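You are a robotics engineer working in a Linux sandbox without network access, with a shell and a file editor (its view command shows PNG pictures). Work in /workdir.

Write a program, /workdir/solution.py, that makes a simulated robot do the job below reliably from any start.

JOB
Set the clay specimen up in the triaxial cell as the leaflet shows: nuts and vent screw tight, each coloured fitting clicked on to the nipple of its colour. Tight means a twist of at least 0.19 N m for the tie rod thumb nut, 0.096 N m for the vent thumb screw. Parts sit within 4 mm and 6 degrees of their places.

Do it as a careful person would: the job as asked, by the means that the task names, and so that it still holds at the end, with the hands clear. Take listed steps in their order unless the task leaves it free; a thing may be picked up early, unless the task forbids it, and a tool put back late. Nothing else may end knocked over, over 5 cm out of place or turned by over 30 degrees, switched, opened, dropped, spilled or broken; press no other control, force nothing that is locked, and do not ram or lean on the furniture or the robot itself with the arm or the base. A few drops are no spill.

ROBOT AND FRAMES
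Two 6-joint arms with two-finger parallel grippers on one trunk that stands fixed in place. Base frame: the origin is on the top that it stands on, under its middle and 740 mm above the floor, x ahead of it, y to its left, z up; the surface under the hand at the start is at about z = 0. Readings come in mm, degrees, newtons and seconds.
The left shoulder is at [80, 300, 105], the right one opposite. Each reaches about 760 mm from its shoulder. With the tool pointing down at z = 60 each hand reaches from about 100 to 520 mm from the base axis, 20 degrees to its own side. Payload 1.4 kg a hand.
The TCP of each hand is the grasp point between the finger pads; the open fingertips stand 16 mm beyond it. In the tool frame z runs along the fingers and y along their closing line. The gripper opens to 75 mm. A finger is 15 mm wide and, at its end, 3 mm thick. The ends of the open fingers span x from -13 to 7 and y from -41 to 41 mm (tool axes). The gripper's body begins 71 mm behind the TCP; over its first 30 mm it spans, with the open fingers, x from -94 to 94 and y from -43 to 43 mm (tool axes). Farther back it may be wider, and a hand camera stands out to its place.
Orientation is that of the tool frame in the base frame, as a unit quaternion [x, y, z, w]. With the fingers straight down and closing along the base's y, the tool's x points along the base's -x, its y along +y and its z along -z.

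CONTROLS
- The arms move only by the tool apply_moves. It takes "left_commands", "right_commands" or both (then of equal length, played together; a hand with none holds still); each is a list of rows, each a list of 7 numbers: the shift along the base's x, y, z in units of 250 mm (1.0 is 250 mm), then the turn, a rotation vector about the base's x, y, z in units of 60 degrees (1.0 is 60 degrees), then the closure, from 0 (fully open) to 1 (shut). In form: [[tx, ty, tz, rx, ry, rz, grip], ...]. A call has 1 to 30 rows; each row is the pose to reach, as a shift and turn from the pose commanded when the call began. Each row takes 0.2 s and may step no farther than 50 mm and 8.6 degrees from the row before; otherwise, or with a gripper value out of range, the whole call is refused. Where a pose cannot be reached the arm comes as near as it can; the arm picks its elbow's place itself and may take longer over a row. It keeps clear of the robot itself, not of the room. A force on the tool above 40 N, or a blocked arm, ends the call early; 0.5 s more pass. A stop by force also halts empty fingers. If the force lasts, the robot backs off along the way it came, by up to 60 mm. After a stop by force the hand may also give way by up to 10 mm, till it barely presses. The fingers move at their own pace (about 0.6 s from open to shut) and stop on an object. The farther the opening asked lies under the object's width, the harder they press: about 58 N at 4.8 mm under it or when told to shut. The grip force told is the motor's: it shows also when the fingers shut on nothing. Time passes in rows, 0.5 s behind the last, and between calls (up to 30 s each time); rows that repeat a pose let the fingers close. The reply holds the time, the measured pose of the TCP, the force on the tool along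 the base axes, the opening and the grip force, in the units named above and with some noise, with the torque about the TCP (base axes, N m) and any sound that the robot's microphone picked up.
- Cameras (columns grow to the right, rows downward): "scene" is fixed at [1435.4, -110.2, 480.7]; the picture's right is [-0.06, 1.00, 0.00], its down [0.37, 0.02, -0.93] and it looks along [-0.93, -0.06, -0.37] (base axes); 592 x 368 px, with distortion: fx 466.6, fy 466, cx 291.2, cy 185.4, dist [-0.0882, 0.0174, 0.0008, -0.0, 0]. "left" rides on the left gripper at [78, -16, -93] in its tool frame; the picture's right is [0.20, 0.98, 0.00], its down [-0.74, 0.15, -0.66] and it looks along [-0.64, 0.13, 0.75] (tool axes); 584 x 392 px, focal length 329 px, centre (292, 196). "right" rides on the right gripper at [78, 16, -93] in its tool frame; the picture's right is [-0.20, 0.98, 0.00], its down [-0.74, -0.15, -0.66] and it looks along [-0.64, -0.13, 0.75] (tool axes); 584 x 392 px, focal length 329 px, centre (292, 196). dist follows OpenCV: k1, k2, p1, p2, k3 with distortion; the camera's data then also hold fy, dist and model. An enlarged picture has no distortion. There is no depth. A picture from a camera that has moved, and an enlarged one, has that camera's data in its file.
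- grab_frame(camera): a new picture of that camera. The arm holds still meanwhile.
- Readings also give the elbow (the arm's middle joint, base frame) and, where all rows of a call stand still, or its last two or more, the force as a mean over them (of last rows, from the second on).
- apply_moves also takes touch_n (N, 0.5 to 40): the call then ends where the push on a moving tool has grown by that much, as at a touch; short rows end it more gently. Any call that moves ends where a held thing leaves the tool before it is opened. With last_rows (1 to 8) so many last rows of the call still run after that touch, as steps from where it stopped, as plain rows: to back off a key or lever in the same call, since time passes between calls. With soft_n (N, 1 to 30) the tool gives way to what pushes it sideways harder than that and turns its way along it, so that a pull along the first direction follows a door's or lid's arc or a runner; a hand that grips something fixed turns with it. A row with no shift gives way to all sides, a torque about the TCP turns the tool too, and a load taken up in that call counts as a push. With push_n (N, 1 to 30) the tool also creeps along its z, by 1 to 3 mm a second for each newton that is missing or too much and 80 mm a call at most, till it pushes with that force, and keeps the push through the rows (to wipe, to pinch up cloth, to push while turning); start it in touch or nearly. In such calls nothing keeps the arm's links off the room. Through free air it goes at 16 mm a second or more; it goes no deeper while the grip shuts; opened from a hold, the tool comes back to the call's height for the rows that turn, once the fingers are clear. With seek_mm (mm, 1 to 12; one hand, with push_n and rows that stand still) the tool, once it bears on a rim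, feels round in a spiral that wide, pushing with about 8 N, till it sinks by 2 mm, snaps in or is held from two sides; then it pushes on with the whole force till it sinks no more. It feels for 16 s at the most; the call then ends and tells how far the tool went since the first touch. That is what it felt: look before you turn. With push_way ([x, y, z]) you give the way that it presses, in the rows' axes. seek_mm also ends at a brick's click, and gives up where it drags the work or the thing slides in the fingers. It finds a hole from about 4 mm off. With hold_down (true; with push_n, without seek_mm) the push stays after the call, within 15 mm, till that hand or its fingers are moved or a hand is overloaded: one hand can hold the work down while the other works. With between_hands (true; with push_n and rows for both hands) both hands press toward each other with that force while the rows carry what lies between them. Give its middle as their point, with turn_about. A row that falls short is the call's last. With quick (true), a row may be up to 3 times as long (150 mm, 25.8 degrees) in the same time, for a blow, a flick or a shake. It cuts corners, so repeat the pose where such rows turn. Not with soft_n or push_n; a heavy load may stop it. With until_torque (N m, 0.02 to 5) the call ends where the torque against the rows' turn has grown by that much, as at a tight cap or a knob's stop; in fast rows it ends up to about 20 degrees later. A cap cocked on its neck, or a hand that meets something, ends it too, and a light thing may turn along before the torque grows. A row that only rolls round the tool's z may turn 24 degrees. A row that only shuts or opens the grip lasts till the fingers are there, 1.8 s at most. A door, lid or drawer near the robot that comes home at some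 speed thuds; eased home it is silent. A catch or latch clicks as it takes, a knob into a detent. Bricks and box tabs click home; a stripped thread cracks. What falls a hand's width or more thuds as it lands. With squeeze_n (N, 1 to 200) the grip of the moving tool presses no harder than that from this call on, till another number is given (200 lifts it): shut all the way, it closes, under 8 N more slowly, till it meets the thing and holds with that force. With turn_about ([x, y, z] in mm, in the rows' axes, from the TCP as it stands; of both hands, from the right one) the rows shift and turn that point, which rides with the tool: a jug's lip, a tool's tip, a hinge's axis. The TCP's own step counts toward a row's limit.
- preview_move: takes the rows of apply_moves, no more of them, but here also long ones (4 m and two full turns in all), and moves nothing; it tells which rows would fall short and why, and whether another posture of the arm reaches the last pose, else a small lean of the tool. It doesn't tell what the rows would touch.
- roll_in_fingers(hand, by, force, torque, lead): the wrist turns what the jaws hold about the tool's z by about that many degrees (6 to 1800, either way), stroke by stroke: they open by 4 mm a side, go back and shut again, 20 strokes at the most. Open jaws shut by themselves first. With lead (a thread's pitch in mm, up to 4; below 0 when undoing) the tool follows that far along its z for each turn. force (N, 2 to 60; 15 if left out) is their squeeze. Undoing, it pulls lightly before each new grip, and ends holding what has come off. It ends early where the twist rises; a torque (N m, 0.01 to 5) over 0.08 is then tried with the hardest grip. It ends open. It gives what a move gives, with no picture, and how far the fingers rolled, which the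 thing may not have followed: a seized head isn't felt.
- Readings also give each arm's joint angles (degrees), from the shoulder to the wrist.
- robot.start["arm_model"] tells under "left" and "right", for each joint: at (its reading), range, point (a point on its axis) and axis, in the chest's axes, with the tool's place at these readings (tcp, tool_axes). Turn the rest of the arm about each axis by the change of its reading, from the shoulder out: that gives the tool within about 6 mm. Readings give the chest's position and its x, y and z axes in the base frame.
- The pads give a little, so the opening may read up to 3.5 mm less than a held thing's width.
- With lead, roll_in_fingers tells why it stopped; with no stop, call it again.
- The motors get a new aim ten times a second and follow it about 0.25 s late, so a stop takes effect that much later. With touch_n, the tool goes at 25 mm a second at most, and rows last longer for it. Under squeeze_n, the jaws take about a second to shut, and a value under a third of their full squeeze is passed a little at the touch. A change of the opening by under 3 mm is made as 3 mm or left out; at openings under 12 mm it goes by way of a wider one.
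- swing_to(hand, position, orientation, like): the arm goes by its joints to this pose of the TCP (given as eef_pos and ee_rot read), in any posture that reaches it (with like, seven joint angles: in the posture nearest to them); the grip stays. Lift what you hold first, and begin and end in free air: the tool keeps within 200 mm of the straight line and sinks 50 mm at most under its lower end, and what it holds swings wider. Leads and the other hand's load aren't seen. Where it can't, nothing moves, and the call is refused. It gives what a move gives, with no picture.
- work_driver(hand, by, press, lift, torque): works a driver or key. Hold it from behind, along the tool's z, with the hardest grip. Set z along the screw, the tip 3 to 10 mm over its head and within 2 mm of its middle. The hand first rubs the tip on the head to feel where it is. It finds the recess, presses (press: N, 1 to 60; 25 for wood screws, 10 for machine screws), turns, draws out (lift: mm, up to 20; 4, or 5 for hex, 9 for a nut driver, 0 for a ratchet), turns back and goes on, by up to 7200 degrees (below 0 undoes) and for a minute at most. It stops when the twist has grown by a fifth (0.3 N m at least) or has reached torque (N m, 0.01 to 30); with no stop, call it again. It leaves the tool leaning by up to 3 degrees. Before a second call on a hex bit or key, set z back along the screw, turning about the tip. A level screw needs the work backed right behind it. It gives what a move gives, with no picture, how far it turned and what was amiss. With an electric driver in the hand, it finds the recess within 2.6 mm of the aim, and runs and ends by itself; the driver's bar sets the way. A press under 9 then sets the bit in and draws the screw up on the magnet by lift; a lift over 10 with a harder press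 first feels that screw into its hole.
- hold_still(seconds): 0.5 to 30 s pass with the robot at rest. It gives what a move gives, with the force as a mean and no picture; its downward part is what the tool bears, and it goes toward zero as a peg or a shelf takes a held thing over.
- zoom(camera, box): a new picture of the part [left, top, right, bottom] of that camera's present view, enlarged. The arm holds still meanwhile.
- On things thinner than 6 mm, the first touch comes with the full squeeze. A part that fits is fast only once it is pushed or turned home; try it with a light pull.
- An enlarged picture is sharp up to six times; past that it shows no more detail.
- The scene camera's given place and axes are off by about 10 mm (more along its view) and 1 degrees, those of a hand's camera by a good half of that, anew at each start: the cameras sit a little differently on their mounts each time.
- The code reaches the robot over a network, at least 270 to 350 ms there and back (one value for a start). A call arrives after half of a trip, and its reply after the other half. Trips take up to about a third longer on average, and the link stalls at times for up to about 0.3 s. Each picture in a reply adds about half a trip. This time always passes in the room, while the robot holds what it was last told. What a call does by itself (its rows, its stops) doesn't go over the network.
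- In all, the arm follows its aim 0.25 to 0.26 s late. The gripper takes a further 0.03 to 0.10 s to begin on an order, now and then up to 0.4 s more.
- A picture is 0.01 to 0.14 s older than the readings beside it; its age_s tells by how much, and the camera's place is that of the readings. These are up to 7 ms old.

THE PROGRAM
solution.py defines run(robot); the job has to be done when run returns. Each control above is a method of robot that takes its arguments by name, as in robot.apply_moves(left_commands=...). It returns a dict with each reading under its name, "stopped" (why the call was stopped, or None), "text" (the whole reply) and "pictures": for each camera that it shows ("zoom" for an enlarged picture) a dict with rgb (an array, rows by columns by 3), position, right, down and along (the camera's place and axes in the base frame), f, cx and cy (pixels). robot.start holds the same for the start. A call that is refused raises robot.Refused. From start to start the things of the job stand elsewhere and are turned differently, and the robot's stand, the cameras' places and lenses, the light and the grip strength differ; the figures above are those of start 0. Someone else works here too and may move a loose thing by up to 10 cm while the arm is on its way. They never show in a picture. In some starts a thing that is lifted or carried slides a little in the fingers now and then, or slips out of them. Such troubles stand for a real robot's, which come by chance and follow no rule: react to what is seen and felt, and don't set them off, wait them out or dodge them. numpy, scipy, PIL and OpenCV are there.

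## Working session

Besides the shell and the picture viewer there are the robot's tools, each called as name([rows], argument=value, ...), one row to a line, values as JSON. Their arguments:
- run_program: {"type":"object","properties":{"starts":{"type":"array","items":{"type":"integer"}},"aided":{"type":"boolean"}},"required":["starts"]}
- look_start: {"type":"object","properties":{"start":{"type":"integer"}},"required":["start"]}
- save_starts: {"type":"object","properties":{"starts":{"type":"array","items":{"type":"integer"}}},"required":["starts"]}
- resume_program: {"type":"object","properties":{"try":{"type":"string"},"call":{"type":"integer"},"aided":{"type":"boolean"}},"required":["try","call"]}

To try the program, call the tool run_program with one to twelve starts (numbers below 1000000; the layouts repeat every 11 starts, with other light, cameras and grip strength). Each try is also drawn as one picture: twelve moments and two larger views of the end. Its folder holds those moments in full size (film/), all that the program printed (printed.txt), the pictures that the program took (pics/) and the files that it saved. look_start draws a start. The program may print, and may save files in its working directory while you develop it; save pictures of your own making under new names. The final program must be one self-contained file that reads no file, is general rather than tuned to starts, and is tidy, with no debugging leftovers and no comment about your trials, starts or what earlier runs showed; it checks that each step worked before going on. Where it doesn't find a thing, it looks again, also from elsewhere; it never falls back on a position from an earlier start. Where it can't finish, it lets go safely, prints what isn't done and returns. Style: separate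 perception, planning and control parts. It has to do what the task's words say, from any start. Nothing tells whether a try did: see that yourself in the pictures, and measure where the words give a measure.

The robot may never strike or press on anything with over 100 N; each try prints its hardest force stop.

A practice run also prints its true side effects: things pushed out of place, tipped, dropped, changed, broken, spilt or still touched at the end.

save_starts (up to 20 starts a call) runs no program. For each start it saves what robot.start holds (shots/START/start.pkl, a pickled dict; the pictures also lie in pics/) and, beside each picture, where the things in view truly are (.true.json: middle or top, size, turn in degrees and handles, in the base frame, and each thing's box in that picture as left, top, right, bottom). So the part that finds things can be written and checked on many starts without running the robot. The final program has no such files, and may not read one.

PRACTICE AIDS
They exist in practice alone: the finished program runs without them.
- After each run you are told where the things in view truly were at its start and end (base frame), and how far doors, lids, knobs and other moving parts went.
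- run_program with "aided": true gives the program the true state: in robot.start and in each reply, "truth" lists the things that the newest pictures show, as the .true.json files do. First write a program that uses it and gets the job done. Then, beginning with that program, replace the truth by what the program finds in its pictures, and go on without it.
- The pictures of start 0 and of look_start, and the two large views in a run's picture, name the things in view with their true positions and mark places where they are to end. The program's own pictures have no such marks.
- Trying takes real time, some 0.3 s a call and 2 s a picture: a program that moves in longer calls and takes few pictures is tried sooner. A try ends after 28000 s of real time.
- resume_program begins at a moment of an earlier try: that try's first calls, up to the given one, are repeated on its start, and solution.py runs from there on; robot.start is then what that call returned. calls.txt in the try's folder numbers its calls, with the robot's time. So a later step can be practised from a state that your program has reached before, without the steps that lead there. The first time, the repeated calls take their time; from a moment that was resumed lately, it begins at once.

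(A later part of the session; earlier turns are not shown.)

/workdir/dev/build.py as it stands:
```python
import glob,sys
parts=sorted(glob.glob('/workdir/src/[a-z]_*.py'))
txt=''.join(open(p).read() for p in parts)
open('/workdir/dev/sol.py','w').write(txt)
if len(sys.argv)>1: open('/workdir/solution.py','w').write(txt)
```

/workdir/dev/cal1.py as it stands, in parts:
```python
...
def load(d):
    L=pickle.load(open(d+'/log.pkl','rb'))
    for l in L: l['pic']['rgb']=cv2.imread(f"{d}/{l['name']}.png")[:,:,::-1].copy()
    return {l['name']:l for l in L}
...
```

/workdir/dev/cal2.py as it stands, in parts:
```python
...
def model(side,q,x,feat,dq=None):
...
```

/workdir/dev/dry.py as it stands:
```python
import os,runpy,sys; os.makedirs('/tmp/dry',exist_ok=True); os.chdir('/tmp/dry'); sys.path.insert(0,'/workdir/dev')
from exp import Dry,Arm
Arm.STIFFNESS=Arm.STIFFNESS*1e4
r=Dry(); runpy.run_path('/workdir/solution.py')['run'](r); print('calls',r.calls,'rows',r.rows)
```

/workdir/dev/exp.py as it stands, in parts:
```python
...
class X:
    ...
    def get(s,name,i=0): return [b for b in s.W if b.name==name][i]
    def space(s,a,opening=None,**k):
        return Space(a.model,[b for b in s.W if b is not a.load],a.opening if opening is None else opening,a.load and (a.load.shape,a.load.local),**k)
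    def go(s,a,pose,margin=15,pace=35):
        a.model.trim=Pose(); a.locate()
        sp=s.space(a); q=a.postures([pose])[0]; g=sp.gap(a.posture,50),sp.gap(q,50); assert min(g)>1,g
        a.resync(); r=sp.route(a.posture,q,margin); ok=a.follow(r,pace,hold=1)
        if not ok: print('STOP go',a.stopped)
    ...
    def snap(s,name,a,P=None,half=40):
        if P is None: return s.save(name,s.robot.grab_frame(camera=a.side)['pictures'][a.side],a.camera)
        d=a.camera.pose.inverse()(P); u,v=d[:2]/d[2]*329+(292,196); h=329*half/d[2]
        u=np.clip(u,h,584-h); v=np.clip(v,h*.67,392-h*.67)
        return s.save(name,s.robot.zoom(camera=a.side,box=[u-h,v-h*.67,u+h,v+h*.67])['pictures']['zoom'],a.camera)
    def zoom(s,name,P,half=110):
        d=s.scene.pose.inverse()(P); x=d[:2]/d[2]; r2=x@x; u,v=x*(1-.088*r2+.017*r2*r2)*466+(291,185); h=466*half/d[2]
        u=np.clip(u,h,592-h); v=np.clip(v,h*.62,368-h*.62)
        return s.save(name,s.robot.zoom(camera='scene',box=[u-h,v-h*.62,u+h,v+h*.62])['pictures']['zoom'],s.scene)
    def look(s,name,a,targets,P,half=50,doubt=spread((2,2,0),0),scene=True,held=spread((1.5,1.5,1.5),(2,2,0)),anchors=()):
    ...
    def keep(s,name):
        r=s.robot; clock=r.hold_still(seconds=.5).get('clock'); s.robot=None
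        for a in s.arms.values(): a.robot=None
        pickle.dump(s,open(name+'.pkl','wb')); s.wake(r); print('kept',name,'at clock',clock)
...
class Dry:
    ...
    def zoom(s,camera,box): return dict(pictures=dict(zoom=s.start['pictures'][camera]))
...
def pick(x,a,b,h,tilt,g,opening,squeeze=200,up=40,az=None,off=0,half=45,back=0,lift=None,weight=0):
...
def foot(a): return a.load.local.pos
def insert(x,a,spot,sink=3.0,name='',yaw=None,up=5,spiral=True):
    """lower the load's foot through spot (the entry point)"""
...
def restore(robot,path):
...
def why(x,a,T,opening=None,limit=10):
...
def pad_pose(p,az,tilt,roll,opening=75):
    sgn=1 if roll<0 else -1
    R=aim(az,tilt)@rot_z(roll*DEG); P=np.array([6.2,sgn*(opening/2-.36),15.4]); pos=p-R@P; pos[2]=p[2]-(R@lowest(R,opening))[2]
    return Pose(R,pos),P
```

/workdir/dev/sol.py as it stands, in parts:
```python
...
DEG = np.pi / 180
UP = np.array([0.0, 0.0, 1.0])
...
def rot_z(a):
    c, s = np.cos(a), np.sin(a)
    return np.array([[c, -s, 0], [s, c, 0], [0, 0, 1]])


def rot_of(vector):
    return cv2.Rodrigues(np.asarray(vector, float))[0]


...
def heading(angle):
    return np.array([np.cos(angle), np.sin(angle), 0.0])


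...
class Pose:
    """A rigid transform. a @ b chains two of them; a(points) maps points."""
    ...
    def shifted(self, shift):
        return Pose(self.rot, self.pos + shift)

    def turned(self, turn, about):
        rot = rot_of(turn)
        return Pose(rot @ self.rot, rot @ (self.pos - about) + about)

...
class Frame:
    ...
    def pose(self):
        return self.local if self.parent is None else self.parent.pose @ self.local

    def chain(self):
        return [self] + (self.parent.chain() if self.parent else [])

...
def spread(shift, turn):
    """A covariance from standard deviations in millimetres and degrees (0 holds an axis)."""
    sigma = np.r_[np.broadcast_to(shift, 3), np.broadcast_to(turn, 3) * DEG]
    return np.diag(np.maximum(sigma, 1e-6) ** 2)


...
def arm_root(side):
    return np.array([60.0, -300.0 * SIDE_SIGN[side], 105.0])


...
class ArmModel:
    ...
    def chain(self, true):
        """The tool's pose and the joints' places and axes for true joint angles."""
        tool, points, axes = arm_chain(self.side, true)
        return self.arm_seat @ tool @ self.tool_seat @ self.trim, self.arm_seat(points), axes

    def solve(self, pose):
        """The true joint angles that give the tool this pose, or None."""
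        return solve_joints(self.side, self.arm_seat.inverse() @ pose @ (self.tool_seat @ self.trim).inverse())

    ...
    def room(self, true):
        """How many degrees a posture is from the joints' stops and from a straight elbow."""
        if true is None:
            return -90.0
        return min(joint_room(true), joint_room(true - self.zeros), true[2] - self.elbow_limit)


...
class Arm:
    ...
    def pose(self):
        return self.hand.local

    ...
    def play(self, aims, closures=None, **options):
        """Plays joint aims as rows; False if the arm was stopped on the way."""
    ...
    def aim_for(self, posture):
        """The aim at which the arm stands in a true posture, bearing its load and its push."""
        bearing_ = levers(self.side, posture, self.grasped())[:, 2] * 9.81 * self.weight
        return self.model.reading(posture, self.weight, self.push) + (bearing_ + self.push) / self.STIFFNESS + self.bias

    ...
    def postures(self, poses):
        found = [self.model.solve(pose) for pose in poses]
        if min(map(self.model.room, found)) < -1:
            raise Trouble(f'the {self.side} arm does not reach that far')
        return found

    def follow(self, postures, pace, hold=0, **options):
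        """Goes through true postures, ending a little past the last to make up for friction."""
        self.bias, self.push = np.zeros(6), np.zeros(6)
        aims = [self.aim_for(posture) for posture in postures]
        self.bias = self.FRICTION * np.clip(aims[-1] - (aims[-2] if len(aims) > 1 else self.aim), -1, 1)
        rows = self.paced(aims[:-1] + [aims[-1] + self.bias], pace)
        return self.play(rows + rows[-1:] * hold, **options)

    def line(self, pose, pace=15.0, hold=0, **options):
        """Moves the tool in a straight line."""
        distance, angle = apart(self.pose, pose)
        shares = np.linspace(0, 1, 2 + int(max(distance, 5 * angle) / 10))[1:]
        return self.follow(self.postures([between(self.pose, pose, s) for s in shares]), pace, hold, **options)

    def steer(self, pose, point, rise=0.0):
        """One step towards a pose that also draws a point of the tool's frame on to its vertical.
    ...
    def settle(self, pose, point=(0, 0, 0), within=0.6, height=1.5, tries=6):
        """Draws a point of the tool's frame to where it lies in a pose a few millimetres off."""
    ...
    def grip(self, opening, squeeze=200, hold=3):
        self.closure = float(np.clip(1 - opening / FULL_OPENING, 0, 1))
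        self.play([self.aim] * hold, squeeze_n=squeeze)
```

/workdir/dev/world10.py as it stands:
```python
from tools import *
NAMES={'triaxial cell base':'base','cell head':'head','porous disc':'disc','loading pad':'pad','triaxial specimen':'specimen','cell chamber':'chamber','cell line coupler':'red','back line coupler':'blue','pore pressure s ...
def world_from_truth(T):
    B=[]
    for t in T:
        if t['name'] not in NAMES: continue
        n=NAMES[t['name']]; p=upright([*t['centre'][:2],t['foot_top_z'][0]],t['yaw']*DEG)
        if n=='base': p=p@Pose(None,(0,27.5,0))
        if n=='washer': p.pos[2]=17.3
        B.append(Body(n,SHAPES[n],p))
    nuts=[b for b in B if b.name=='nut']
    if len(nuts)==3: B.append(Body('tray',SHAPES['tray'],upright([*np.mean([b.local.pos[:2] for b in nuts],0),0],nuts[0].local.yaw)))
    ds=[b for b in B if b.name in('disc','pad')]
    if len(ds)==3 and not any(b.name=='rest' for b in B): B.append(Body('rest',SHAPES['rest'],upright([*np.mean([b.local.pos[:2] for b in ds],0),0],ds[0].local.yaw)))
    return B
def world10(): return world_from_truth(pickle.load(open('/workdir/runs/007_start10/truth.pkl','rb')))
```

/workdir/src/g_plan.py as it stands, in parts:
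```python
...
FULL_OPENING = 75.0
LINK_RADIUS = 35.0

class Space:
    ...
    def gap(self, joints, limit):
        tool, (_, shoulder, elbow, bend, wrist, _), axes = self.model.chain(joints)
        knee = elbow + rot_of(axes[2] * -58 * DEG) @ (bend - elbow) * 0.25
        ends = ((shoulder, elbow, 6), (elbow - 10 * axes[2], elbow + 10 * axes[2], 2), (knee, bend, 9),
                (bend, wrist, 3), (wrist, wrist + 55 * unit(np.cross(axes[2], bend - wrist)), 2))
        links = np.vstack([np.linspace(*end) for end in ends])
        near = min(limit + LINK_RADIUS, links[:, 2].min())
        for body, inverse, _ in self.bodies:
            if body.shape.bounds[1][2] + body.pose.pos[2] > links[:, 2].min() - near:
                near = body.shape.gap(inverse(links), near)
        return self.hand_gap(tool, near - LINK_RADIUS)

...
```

```bash
cd /workdir; cat > solution.py <<'E'
import sys; sys.path.insert(0,'/workdir/dev')
from exp import *
def run(robot):
    x=restore(robot,'030_start10/s4'); a=x.R; base=x.get('base')
    a.line(a.pose.shifted((-10,0,45)),10)
    for q2,q3,q4 in ((63,62,-12),(55,80,-20),(50,90,-20),(57,62,0),(52,62,0),(45,95,-10)):
        q=np.array([13,q2,q3,q4,90,-80.]); a.follow([np.r_[13,a.posture[1:]],q],15); out=[]
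        if not isinstance(robot,Dry):
          for q1 in np.arange(15,30,.5):
            q[0]=q1; a.play([a.aim_for(q)]*1)
            if a.lag[0]>.75: break
        T,pts,ax=a.model.chain(a.posture); rods=[base.pose((*r,198)) for r in RODS]
        rel=[rot_z(-a.posture[0]*DEG)@(p-arm_root('right')*(1,1,0)) for p in [pts[2],pts[3],*rods]]
        print(a.posture,a.lag[0],T.pos[2],np.round(rel).tolist(),why(x,a,T,0,40)[1:])
E
OMP_NUM_THREADS=1 timeout 300 python3 dev/dry.py | cut -c1-300
```

```text
[ 13.1   63.38  61.95 -12.29  90.22 -79.86] 0.0 44.79285150613136 [[253.0, 2.0, 232.0], [489.0, 2.0, 142.0], [323.0, 65.0, 198.0], [421.0, 85.0, 198.0], [354.0, 160.0, 198.0]] [('disc', 'f+', 9.7), ('disc', 'f-', 11.2), ('pad', 'f+', 6.2), ('pad', 'f-', 22.0), ('pad', 'palm', 23.8), ('head', 'palm',
[ 13.09  54.59  80.11 -20.2   89.97 -80.03] 0.0 36.34261344776596 [[232.0, 2.0, 266.0], [450.0, 2.0, 139.0], [323.0, 65.0, 198.0], [421.0, 85.0, 198.0], [354.0, 160.0, 198.0]] [('disc', 'f+', 18.2), ('disc', 'f-', 18.2), ('pad', 'f+', 3.1), ('pad', 'f-', 5.8), ('head', 'palm', 17.3), ('rest', 'f+', 
[ 13.09  49.59  90.12 -20.09  90.   -80.01] -3.552713678800501e-15 16.76185249540249 [[218.0, 2.0, 284.0], [424.0, 2.0, 139.0], [323.0, 65.0, 198.0], [421.0, 85.0, 198.0], [354.0, 160.0, 198.0]] [('base', 'links', 34.6), ('pad', 'f+', 24.8), ('pad', 'f-', 23.9), ('head', 'palm', 27.9), ('rest', 'f+'
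[ 13.02  57.37  61.96   0.17  89.98 -79.99] -5.329070518200751e-15 69.60732359032049 [[239.0, 2.0, 255.0], [483.0, 2.0, 191.0], [322.0, 65.0, 198.0], [421.0, 85.0, 198.0], [354.0, 160.0, 198.0]] [('disc', 'f+', 28.4), ('disc', 'f-', 26.2), ('pad', 'f+', 21.4), ('pad', 'f-', 33.5), ('rest', 'f+', 30.
[ 13.03  51.61  62.01  -0.11  90.01 -80.  ] -8.881784197001252e-15 137.9085949227491 [[224.0, 2.0, 277.0], [473.0, 2.0, 237.0], [322.0, 65.0, 198.0], [421.0, 85.0, 198.0], [354.0, 160.0, 198.0]] [('palm z', np.float64(121.3))]
[ 13.08  44.59  95.12 -10.2   89.99 -80.05] 1.7763568394002505e-15 -0.41068100528774054 [[202.0, 2.0, 301.0], [408.0, 2.0, 155.0], [323.0, 65.0, 198.0], [421.0, 85.0, 198.0], [354.0, 160.0, 198.0]] [('base', 'palm', 38.5), ('base', 'links', 34.1), ('head', 'palm', 37.9), ('rest', 'f+', 39.7), ('palm
calls 7 rows 49
```

```bash
cd /workdir; sed -i 's/((63,62,-12),(55,80,-20),(50,90,-20),(57,62,0),(52,62,0),(45,95,-10))/((63,62,-28),(55,80,-38),(50,90,-42),(44,98,-40),(57,62,-8),(54,62,0))/' solution.py; OMP_NUM_THREADS=1 timeout 300 python3 dev/dry.py | cut -c1-80,200-330
```

```text
[ 13.11  63.38  61.95 -28.29  90.22 -79.86] 0.0 109.24895164577217 [[253.0, 2.0,(69.8))]
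[ 13.09  54.59  80.11 -38.2   89.96 -80.03] -3.552713678800501e-15 108.689779333palm z', np.float64(68.4))]
[ 13.09  49.59  90.12 -42.21  90.02 -80.  ] -3.552713678800501e-15 103.949734082base', 'links', 34.6), ('palm z', np.float64(65.6))]
[ 13.09  43.59  98.12 -39.74  90.02 -80.01] -1.2434497875801753e-14 98.196273246base', 'links', 31.1), ('palm z', np.float64(67.9))]
[ 13.    57.37  61.96  -7.83  90.   -80.  ] 0.0 99.74378127952704 [[239.0, 2.0, ('palm z', np.float64(80.7))]
[ 13.    53.6   62.     0.27  89.98 -80.01] -1.2434497875801753e-14 113.17053361'palm z', np.float64(99.5))]
calls 7 rows 38
```

resume_program(try="030_start10", call=252)

```text
start 10: the program ran to its end; ended at 472 s after 77 calls; force stops 0; side effects: tx base is still touched; picture: runs/031_start10/film.png
truly, at the start (base frame, mm): triaxial cell base middle [409.0, -94.0, 99.0], turned 145.0 degrees; porous disc middle [815.0, -264.0, 20.0], turned 128.0 degrees; porous disc middle [772.0, -209.0, 20.0], turned 128.0 degrees; triaxial specimen middle [648.0, -73.0, 38.0], turned 166.0 degrees; loading pad middle [729.0, -154.0, 24.0], turned 128.0 degrees; cell chamber middle [545.0, -268.0, 71.0], turned 119.0 degrees; cell head middle [668.0, -375.0, 18.0], turned 141.0 degrees; loading ram middle [123.0, 129.0, 53.0], turned 121.0 degrees; tie rod thumb nut middle [217.0, -26.0, 16.0], turned 121.0 degrees; tie rod thumb nut middle [186.0, 25.0, 16.0], turned 121.0 degrees; tie rod thumb nut middle [155.0, 76.0, 16.0], turned 121.0 degrees; vent thumb screw middle [183.0, 166.0, 35.0], turned 121.0 degrees; cell line coupler middle [400.0, 222.0, 17.0], turned 120.0 degrees; back line coupler middle [493.0, 89.0, 17.0], turned 119.0 degrees; pore pressure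 sensor middle [453.0, 174.0, 25.0], turned 161.0 degrees; leaflet middle [466.0, -519.0, 133.0], turned 124.0 degrees
truly, at the end (base frame, mm): triaxial cell base middle [409.0, -94.0, 99.0], turned 145.0 degrees; porous disc middle [815.0, -264.0, 20.0], turned 128.0 degrees; porous disc middle [772.0, -209.0, 20.0], turned 128.0 degrees; triaxial specimen middle [526.0, 59.0, 38.0], turned 137.0 degrees; loading pad middle [729.0, -154.0, 24.0], turned 128.0 degrees; cell chamber middle [384.0, 118.0, 71.0], turned 166.0 degrees; cell head middle [668.0, -375.0, 18.0], turned 141.0 degrees; loading ram middle [123.0, 129.0, 53.0], turned 121.0 degrees; vent thumb screw middle [183.0, 166.0, 35.0], turned 121.0 degrees; cell line coupler middle [494.0, -64.0, 44.0], turned 86.0 degrees; pore pressure sensor middle [410.0, -4.0, 52.0], turned 141.0 degrees; disc rest middle [772.0, -209.0, 8.0], turned 128.0 degrees; fittings rack middle [200.0, 69.0, 19.0], turned 121.0 degrees
[ 19.93  63.1   62.09 -28.34  90.39 -79.96] 0.9473813320144444 111.53198810118259 [[253.0, 2.0, 233.0], [489.0, 2.0, 144.0], [328.0, 26.0, 198.0], [428.0, 34.0, 198.0], [371.0, 117.0, 198.0]] [('base', 'links', -5.6), ('palm z', np.float64(72.1))]
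[ 18.31  54.84  80.17 -37.89  89.93 -80.08] 1.0396270084865016 103.87907722436438 [[233.0, 2.0, 265.0], [450.0, 2.0, 137.0], [327.0, 35.0, 198.0], [427.0, 46.0, 198.0], [367.0, 127.0, 198.0]] [('base', 'links', 5.5), ('palm z', np.float64(65.1))]
[ 17.46  49.98  90.02 -42.11  90.03 -80.04] 0.8979564488390217 99.79813613028386 [[219.0, 2.0, 282.0], [424.0, 2.0, 136.0], [327.0, 40.0, 198.0], [426.0, 52.0, 198.0], [366.0, 133.0, 198.0]] [('base', 'links', 11.8), ('pad', 'f+', 39.1), ('palm z', np.float64(62.4))]
[ 17.97  43.88  97.97 -39.75  90.04 -79.97] 0.8822800585633104 95.99417870182754 [[199.0, 2.0, 303.0], [400.0, 2.0, 150.0], [327.0, 37.0, 198.0], [427.0, 49.0, 198.0], [367.0, 129.0, 198.0]] [('base', 'palm', 21.5), ('base', 'links', 5.6), ('palm z', np.float64(65.8))]
[ 19.83  57.33  61.94  -7.84  90.23 -80.02] 1.0531113943564598 100.19518715508252 [[239.0, 2.0, 255.0], [483.0, 2.0, 191.0], [328.0, 26.0, 198.0], [428.0, 35.0, 198.0], [371.0, 117.0, 198.0]] [('base', 'links', 0.7), ('palm z', np.float64(81.1))]
[ 21.9   53.77  61.96   0.43  90.16 -80.1 ] 0.9688845622951732 110.71360619847472 [[230.0, 3.0, 269.0], [477.0, 2.0, 220.0], [329.0, 15.0, 198.0], [429.0, 19.0, 198.0], [375.0, 104.0, 198.0]] [('base', 'links', 7.1), ('palm z', np.float64(97.4))]
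```

```bash
cd /workdir; python3 - <<'E'
p='src/g_plan.py'; s=open(p).read()
s=s.replace("knee = elbow + rot_of(axes[2] * -58 * DEG) @ (bend - elbow) * 0.25","knee = elbow + np.cross(bend - elbow, axes[2]) / 10").replace("LINK_RADIUS = 35.0","LINK_RADIUS = 39.0").replace("wrist + 55 * unit","wrist + 50 * unit")
open(p,'w').write(s)
E
python3 dev/build.py; cat > solution.py <<'E'
import sys; sys.path.insert(0,'/workdir/dev')
from exp import *
def run(robot):
    x=restore(robot,'030_start10/s4'); a=x.R; rest=x.get('rest')
    a.line(a.pose.shifted((-10,0,45)),10); a.line(a.pose.shifted((-40,-40,30)),10); a.grip(75)
    az=18; y0=4
    S,P=pad_pose(rest.pose((105,y0,0)),az,60,-45); print(why(x,a,S,75,25))
    x.go(a,S.shifted(UP*40-20*heading(az*DEG)),10,20)
    x.look('rest',a,[],rest.pose((70,0,15)),60,anchors=[rest,x.get('pad'),x.get('disc',1)])
    a.line(S.shifted(UP*12),6); a.settle(S.shifted(UP*12),P)
    for h in range(10,-7,-2): a.steer(S.shifted(UP*h),P)
    c=S(P); print('down',a.pose(P)-S(P)); x.zoom('z0',c,105); x.snap('h0',a); x.keep('s5')
    B=rest.pose; poses=[pad_pose(B((s,y0,-5)),az,60,-45)[0] for s in (102,99,96)]
    for k in range(33):
        B=B.turned(UP*DEG,B((-100,-70,0))); poses.append(pad_pose(B((96,y0,-5)),az,60,-45)[0])
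    for k in range(0,36,9):
        a.follow(a.postures(poses[k:k+9]),3); print(k,a.pose(P)-poses[k+8](P),a.force,a.stopped); x.zoom(f'z{1+k//9}',a.pose(P)+(30,-30,0),130)
    print('want',B.pos,B.yaw/DEG)
    a.line(a.pose.shifted(UP*40),10); x.zoom('z5',a.pose(P)+(30,-30,-30),130)
E
OMP_NUM_THREADS=1 timeout 300 python3 dev/dry.py | cut -c1-300
```

```text
[('room', 11.6), ('pad', 'f+', 21.8), ('pad', 'f-', 14.2), ('rest', 'f+', 4.1), ('palm z', np.float64(6.8))]
down [-0.    0.   -7.31]
kept s5 at clock 0.0
0 [0.24 0.77 2.63] [ 1.5 -0.1  0.6] None
9 [-0.04  0.62  1.31] [ 1.5 -0.1  0.6] None
18 [-0.06  0.57  0.65] [ 1.5 -0.1  0.6] None
27 [-0.06  0.55  0.08] [ 1.5 -0.1  0.6] None
want [ 771.39 -278.33    0.  ] 160.99999999999997
calls 20 rows 100
```

resume_program(try="030_start10", call=252)

```text
start 10: the program ran to its end; ended at 428 s after 36 calls; force stops 0; side effects: none; picture: runs/032_start10/film.png
truly, at the start (base frame, mm): triaxial cell base middle [409.0, -94.0, 99.0], turned 145.0 degrees; porous disc middle [815.0, -264.0, 20.0], turned 128.0 degrees; porous disc middle [772.0, -209.0, 20.0], turned 128.0 degrees; triaxial specimen middle [648.0, -73.0, 38.0], turned 166.0 degrees; loading pad middle [729.0, -154.0, 24.0], turned 128.0 degrees; cell chamber middle [545.0, -268.0, 71.0], turned 119.0 degrees; cell head middle [668.0, -375.0, 18.0], turned 141.0 degrees; loading ram middle [123.0, 129.0, 53.0], turned 121.0 degrees; tie rod thumb nut middle [217.0, -26.0, 16.0], turned 121.0 degrees; tie rod thumb nut middle [186.0, 25.0, 16.0], turned 121.0 degrees; tie rod thumb nut middle [155.0, 76.0, 16.0], turned 121.0 degrees; vent thumb screw middle [183.0, 166.0, 35.0], turned 121.0 degrees; cell line coupler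 middle [400.0, 222.0, 17.0], turned 120.0 degrees; back line coupler middle [493.0, 89.0, 17.0], turned 119.0 degrees; pore pressure sensor middle [453.0, 174.0, 25.0], turned 161.0 degrees; leaflet middle [466.0, -519.0, 133.0], turned 124.0 degrees
truly, at the end (base frame, mm): triaxial cell base middle [409.0, -94.0, 99.0], turned 145.0 degrees; porous disc middle [832.0, -281.0, 20.0], turned 135.0 degrees; porous disc middle [782.0, -231.0, 20.0], turned 135.0 degrees; triaxial specimen middle [526.0, 59.0, 38.0], turned 137.0 degrees; loading pad middle [733.0, -182.0, 24.0], turned 135.0 degrees; cell chamber middle [384.0, 118.0, 71.0], turned 166.0 degrees; cell head middle [668.0, -375.0, 18.0], turned 141.0 degrees; loading ram middle [123.0, 129.0, 53.0], turned 121.0 degrees; tie rod thumb nut middle [217.0, -26.0, 16.0], turned 121.0 degrees; tie rod thumb nut middle [186.0, 25.0, 16.0], turned 121.0 degrees; tie rod thumb nut middle [155.0, 76.0, 16.0], turned 121.0 degrees; vent thumb screw middle [183.0, 166.0, 35.0], turned 121.0 degrees; cell line coupler middle [494.0, -64.0, 44.0], turned 86.0 degrees; back line coupler middle [452.0, -34.0, 44.0], turned 110.0 degrees; pore pressure sensor middle [410.0, -4.0, 52.0], turned 141.0 degrees; disc rest middle [783.0, -232.0, 8.0], turned 136.0 degrees
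[('room', 11.6), ('pad', 'f+', 21.8), ('pad', 'f-', 14.2), ('rest', 'f+', 4.1), ('palm z', np.float64(6.8))]
  look rest hand [-0.2   0.37  1.57  0.22 -0.44  0.36] sd [0.06 0.06 0.09] [[0.57, 94.0], [0.62, 123.0]]
down [1.08 0.11 1.1 ]
kept s5 at clock 409.9
0 [2.45 9.1  6.94] [ 8.6  2.3 -0.2] None
9 [3.14 8.95 6.32] [2.4 1.3 0.7] None
18 [4.38 9.52 6.13] [-1.   0.4  0.1] None
27 [ 4.54 10.8   6.15] [1.7 1.7 0.2] None
want [ 771.39 -278.33    0.  ] 160.99999999999997
```

```bash
cd /workdir
cat >> dev/exp.py <<'E'
def peg_pose(a,p,az,lean):
    """tool pose with the held ram's lowest point at height p[2], its axis over p at z=8"""
    L=a.load.local; t0=np.arccos(-(L.rot[2,2]))/DEG
    R=aim(az,t0+lean); ax=R@L.rot[:,2]; foot_=R@L.pos
    z=p[2]+6*np.sqrt(1-ax[2]**2); s=(8-z)/ax[2]
    pos=np.r_[p[:2]-(foot_+s*ax)[:2],z-foot_[2]]
    return Pose(R,pos)
E
cat > solution.py <<'E'
import sys; sys.path.insert(0,'/workdir/dev')
from exp import *
def run(robot):
    x=restore(robot,'030_start10/s4'); a=x.R; rest=x.get('rest'); ram=x.get('ram'); a.model.elbow_limit+=4
    a.line(a.pose.shifted((-25,0,45)),10); a.line(a.pose.shifted((-40,-40,30)),10)
    az=pick(x,a,ram,82,43,(0,0,2),40,up=35,back=10,half=60,lift=50,weight=.1)
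    x.look('ram',a,[],ram.pose((0,0,45)),70,held=spread(1.5,(3,3,0))); print(ram.local.pos,ram.pose.lean/DEG); x.keep('s6')
    p=rest.pose((86,-44,0)); best=max(((min(x.space(a,by_load=[None,rest]).gap(q,15)+min(a.model.room(q),15),99),-lean,az) for az in range(0,40,3) for lean in range(0,40,3) for q in [a.model.solve(peg_pose(a,p,az,lean))] if a.model.room(q)>0)); print(best)
    az,lean=best[2],-best[1]; S=peg_pose(a,p,az,lean); P=foot(a); print(why(x,a,S,limit=20))
    x.go(a,S.shifted(UP*40-25*heading(az*DEG)),12,30)
    x.look('rest',a,[],rest.pose((80,-10,25)),70,anchors=[rest,x.get('pad'),x.get('disc',1)],held=spread(1,(2,2,0))); S=peg_pose(a,p,az,lean); P=foot(a)
    a.line(S.shifted(UP*16),6); a.settle(S.shifted(UP*16),P)
    for h in range(14,-3,-2): a.steer(S.shifted(UP*h),P)
    c=S(P); print('down',a.pose(P)-S(P)); x.zoom('z0',c+UP*25,105); x.snap('h0',a); x.keep('s7')
    B=rest.pose; poses=[peg_pose(a,B((86,s,-1)),az,lean) for s in (-41,-38,-36)]
    for k in range(41):
        B=B.turned(UP*DEG,B((-75,0,0))); poses.append(peg_pose(a,B((86,-36,-1)),az,lean*max(0,1-k/40)))
    for k in range(0,44,11):
        a.follow(a.postures(poses[k:k+11]),4); print(k,a.pose(P)-poses[k+10](P),a.force,a.stopped); x.zoom(f'z{1+k//11}',a.pose(P)+(30,-30,20),130)
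    print('want',B.pos,B.yaw/DEG)
    a.line(a.pose.shifted(UP*40-8*B.rot[:,1]),10); x.zoom('z5',a.pose(P)+(30,-30,-30),130)
    x.look('ram2',a,[],ram.pose((0,0,45)),70,held=spread(2.5,(6,6,0))); x.keep('s8')
E
OMP_NUM_THREADS=1 timeout 300 python3 dev/dry.py | cut -c1-300
```

```text
  best az [ 1.5 80.  25.  46. ]
at ram pos [123.22 127.87  90.54] err [ 0.45  0.22 -0.92] [ 0.01  0.08 -0.02] lag [ 0. -0.  0. -0. -0. -0.] F [ 1.5 -0.1  0.6] T [0.01 0.01 0.  ] w 40.0 0.0 
gripped pos [123.22 127.87  90.54] err [ 0.45  0.22 -0.92] [ 0.01  0.08 -0.02] lag [ 0. -0.  0. -0. -0. -0.] F [ 1.5 -0.1  0.6] T [0.01 0.01 0.  ] w 0.0 0.0 
lifted pos [122.67 127.61 141.52] err [-0.54 -0.26  0.99] [-0.01 -0.02  0.05] lag [ 0. -0.  0. -0.  0. -0.] F [ 1.5 -0.1  0.6] T [0.01 0.01 0.  ] w 0.0 0.0 
[55.51  0.   61.1 ] 0.021007353847475624
kept s6 at clock 0.0
(np.float64(19.46956796442455), -27, 15)
[('room', 6.7), ('pad', 'load', 14.2), ('rest', 'load', 5.1), ('palm z', np.float64(12.7))]
down [ 0.   -0.01 -3.09]
kept s7 at clock 0.0
0 [-0.72  0.84  0.54] [ 1.5 -0.1  0.6] None
11 [-0.84  0.69 -0.47] [ 1.5 -0.1  0.6] None
22 [-1.51  0.47 -4.2 ] [ 1.5 -0.1  0.6] NoneTraceback (most recent call last):
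  File "/workdir/dev/dry.py", line 4, in <module>
    r=Dry(); runpy.run_path('/workdir/solution.py')['run'](r); print('calls',r.calls,'rows',r.rows)
             ~~~~~~~~~~~~~~~~~~~~~~~~~~~~~~~~~~~~~~~~~~~~~^^^
  File "/workdir/solution.py", line 19, in run
    a.follow(a.postures(poses[k:k+11]),4); print(k,a.pose(P)-poses[k+10](P),a.force,a.stopped); x.zoom(f'z{1+k//11}',a.pose(P)+(30,-30,20),130)
             ~~~~~~~~~~^^^^^^^^^^^^^^^
  File "/workdir/dev/sol.py", line 1046, in postures
    raise Trouble(f'the {self.side} arm does not reach that far')
sol.Trouble: the right arm does not reach that far
```

```bash
cd /workdir; sed -i 's/max(0,1-k\/40)/max(0,1-k\/70)/' solution.py; OMP_NUM_THREADS=1 timeout 300 python3 dev/dry.py | cut -c1-300 | tail -5
```

```text
22 [-0.46  0.69  0.52] [ 1.5 -0.1  0.6] None
33 [-0.65  0.58 -0.25] [ 1.5 -0.1  0.6] None
want [ 744.55 -253.79    0.  ] 169.0
kept s8 at clock 0.0
calls 26 rows 143
```

resume_program(try="030_start10", call=252)

```text
start 10: the program ran to its end; ended at 452 s after 49 calls; force stops 0; side effects: tx ram is still touched; picture: runs/033_start10/film.png
truly, at the start (base frame, mm): triaxial cell base middle [409.0, -94.0, 99.0], turned 145.0 degrees; porous disc middle [815.0, -264.0, 20.0], turned 128.0 degrees; porous disc middle [772.0, -209.0, 20.0], turned 128.0 degrees; triaxial specimen middle [648.0, -73.0, 38.0], turned 166.0 degrees; loading pad middle [729.0, -154.0, 24.0], turned 128.0 degrees; cell chamber middle [545.0, -268.0, 71.0], turned 119.0 degrees; cell head middle [668.0, -375.0, 18.0], turned 141.0 degrees; loading ram middle [123.0, 129.0, 53.0], turned 121.0 degrees; tie rod thumb nut middle [217.0, -26.0, 16.0], turned 121.0 degrees; tie rod thumb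 nut middle [186.0, 25.0, 16.0], turned 121.0 degrees; tie rod thumb nut middle [155.0, 76.0, 16.0], turned 121.0 degrees; vent thumb screw middle [183.0, 166.0, 35.0], turned 121.0 degrees; cell line coupler middle [400.0, 222.0, 17.0], turned 120.0 degrees; back line coupler middle [493.0, 89.0, 17.0], turned 119.0 degrees; pore pressure sensor middle [453.0, 174.0, 25.0], turned 161.0 degrees; leaflet middle [466.0, -519.0, 133.0], turned 124.0 degrees
truly, at the end (base frame, mm): triaxial cell base middle [409.0, -94.0, 99.0], turned 145.0 degrees; porous disc middle [805.0, -281.0, 20.0], turned 161.0 degrees; porous disc middle [739.0, -258.0, 20.0], turned 160.0 degrees; triaxial specimen middle [526.0, 59.0, 38.0], turned 137.0 degrees; loading pad middle [673.0, -234.0, 24.0], turned 160.0 degrees; cell chamber middle [384.0, 118.0, 71.0], turned 166.0 degrees; cell head middle [668.0, -375.0, 18.0], turned 141.0 degrees; loading ram middle [664.0, -194.0, 72.0], turned 55.0 degrees; tie rod thumb nut middle [217.0, -27.0, 16.0], turned 121.0 degrees; tie rod thumb nut middle [186.0, 25.0, 16.0], turned 121.0 degrees; tie rod thumb nut middle [155.0, 76.0, 16.0], turned 121.0 degrees; vent thumb screw middle [183.0, 165.0, 35.0], turned 121.0 degrees; cell line coupler middle [494.0, -64.0, 44.0], turned 86.0 degrees; back line coupler middle [452.0, -34.0, 44.0], turned 110.0 degrees; pore pressure sensor middle [410.0, -4.0, 52.0], turned 141.0 degrees; disc rest middle [739.0, -258.0, 8.0], turned 161.0 degrees
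  best az [ 1.5 80.  25.  46. ]
  look pickram5 hand [ 0.5  -2.97 -1.54 -0.13  0.03  0.03] sd [0.09 0.32 0.15] [[0.95, 236.0], [0.96, 186.0]]
  look pickram5 ram [-2.24 -2.97 -0.    0.    0.    0.  ] sd [0.21 0.22 0.  ] [[0.95, 236.0], [0.95, 144.0]]
at ram pos [126.76 127.34  90.43] err [ 0.3   0.08 -1.03] [-0.04  0.12  0.  ] lag [ 0.01  0.19  0.02  0.03 -0.12 -0.  ] F [-0.6  0.1  0. ] T [-0.01  0.02  0.02] w 39.9 0.1 
gripped pos [126.92 127.45  90.33] err [ 0.46  0.18 -1.14] [ 0.04  0.07 -0.01] lag [ 0.03  0.2  -0.07  0.21 -0.15  0.02] F [0.24 0.07 0.79] T [-0.04 -0.02  0.04] w 21.0 53.3 
lifted pos [126.02 126.61 135.49] err [-0.89 -0.84 -4.83] [-0.67  0.22 -0.  ] lag [-0.07 -0.78 -0.69 -0.53  0.02 -0.12] F [-0.19 -0.71 -2.92] T [ 0.02 -0.02  0.03] w 21.0 53.0 
  look ram hand [ 1.59 -0.2  -1.63  0.   -0.11 -0.03] sd [0.18 2.46 0.44] [[0.98, 206.0], [0.93, 140.0]]
  look ram ram [ 0.74 -0.6   0.03  0.07 -0.16  0.  ] sd [0.21 0.22 0.05] [[0.98, 206.0], [0.91, 98.0]]
[54.65  0.03 61.57] 0.47098295311438704
kept s6 at clock 403.7
(np.float64(18.047321583470143), -27, 15)
[('room', 5.8), ('pad', 'load', 14.1), ('rest', 'load', 5.1), ('palm z', np.float64(12.3))]
  look rest hand [ 0.54  0.73 -1.32 -0.11 -0.06 -0.08] sd [0.18 0.31 0.89] [[1.0, 1.0], [0.67, 118.0]]
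  look rest ram [-0.96  0.63  0.01 -0.86 -0.41 -0.  ] sd [0.31 0.37 0.06] [[0.92, 202.0], [0.96, 68.0]]
down [-0.07 -0.03  2.11]
kept s7 at clock 432.0
0 [2.81 4.92 0.77] [ 4.6  1.1 -1.2] None
11 [3.28 5.17 0.89] [ 3.1  1.5 -0.3] None
22 [3.57 4.25 0.42] [-6.  -1.  -1.4] None
33 [2.68 5.05 0.63] [-1.   1.1 -1.6] None
want [ 744.55 -253.79    0.  ] 169.0
  look ram2 hand [-0.01 -0.32  1.23 -0.15  0.36  0.11] sd [1.36 0.46 0.96] [[0.91, 195.0], [0.91, 253.0]]
  look ram2 ram [-0.37  0.6   0.16  0.93  0.6  -0.  ] sd [0.41 0.44 0.05] [[0.91, 195.0], [0.88, 145.0]]
kept s8 at clock 451.5
```

```bash
cd /workdir; ls; ls src dev; wc -l src/* dev/*.py
```

```text
dev
pics
runs
shots
solution.py
src
start0
v
dev:
__pycache__
blk.py
build.py
cal1.py
cal10.pkl
cal2.py
cal21.pkl
cal3.py
cal4.py
cal5.py
dims.pkl
dims.py
dims2.py
dry.py
exp.py
far22.pkl
feas.py
fing0.py
fing1.py
fing2.py
gen_poses.py
gripviews.pkl
gv.py
kin0.py
known10.pkl
known21.pkl
lag2.py
lag3.py
lag4.py
lagplot.py
lib.py
mont.py
p1.py
p2.py
poses.pkl
q1.py
q2.py
q3.py
q4.py
q5.py
reach.py
show.py
sol.py
t_model.py
t_model2.py
tools.py
top.py
world10.py

src:
a_geometry.py
b_parts.py
c_consts.py
d_fit.py
e_kin.py
f_hand.py
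g_plan.py
h_arm.py
   277 src/a_geometry.py
    84 src/b_parts.py
     5 src/c_consts.py
   244 src/d_fit.py
    84 src/e_kin.py
   134 src/f_hand.py
    96 src/g_plan.py
   175 src/h_arm.py
     9 dev/blk.py
     5 dev/build.py
    30 dev/cal1.py
    47 dev/cal2.py
    42 dev/cal3.py
    32 dev/cal4.py
    12 dev/cal5.py
    56 dev/dims.py
    56 dev/dims2.py
     4 dev/dry.py
   210 dev/exp.py
    28 dev/feas.py
    10 dev/fing0.py
    53 dev/fing1.py
    16 dev/fing2.py
    30 dev/gen_poses.py
    10 dev/gv.py
    18 dev/kin0.py
     9 dev/lag2.py
    13 dev/lag3.py
    12 dev/lag4.py
    14 dev/lagplot.py
    83 dev/lib.py
    14 dev/mont.py
    12 dev/p1.py
    24 dev/p2.py
    22 dev/q1.py
    18 dev/q2.py
     5 dev/q3.py
     5 dev/q4.py
    15 dev/q5.py
     8 dev/reach.py
    13 dev/show.py
  1099 dev/sol.py
    33 dev/t_model.py
    27 dev/t_model2.py
    42 dev/tools.py
    21 dev/top.py
    16 dev/world10.py
  3272 total
```

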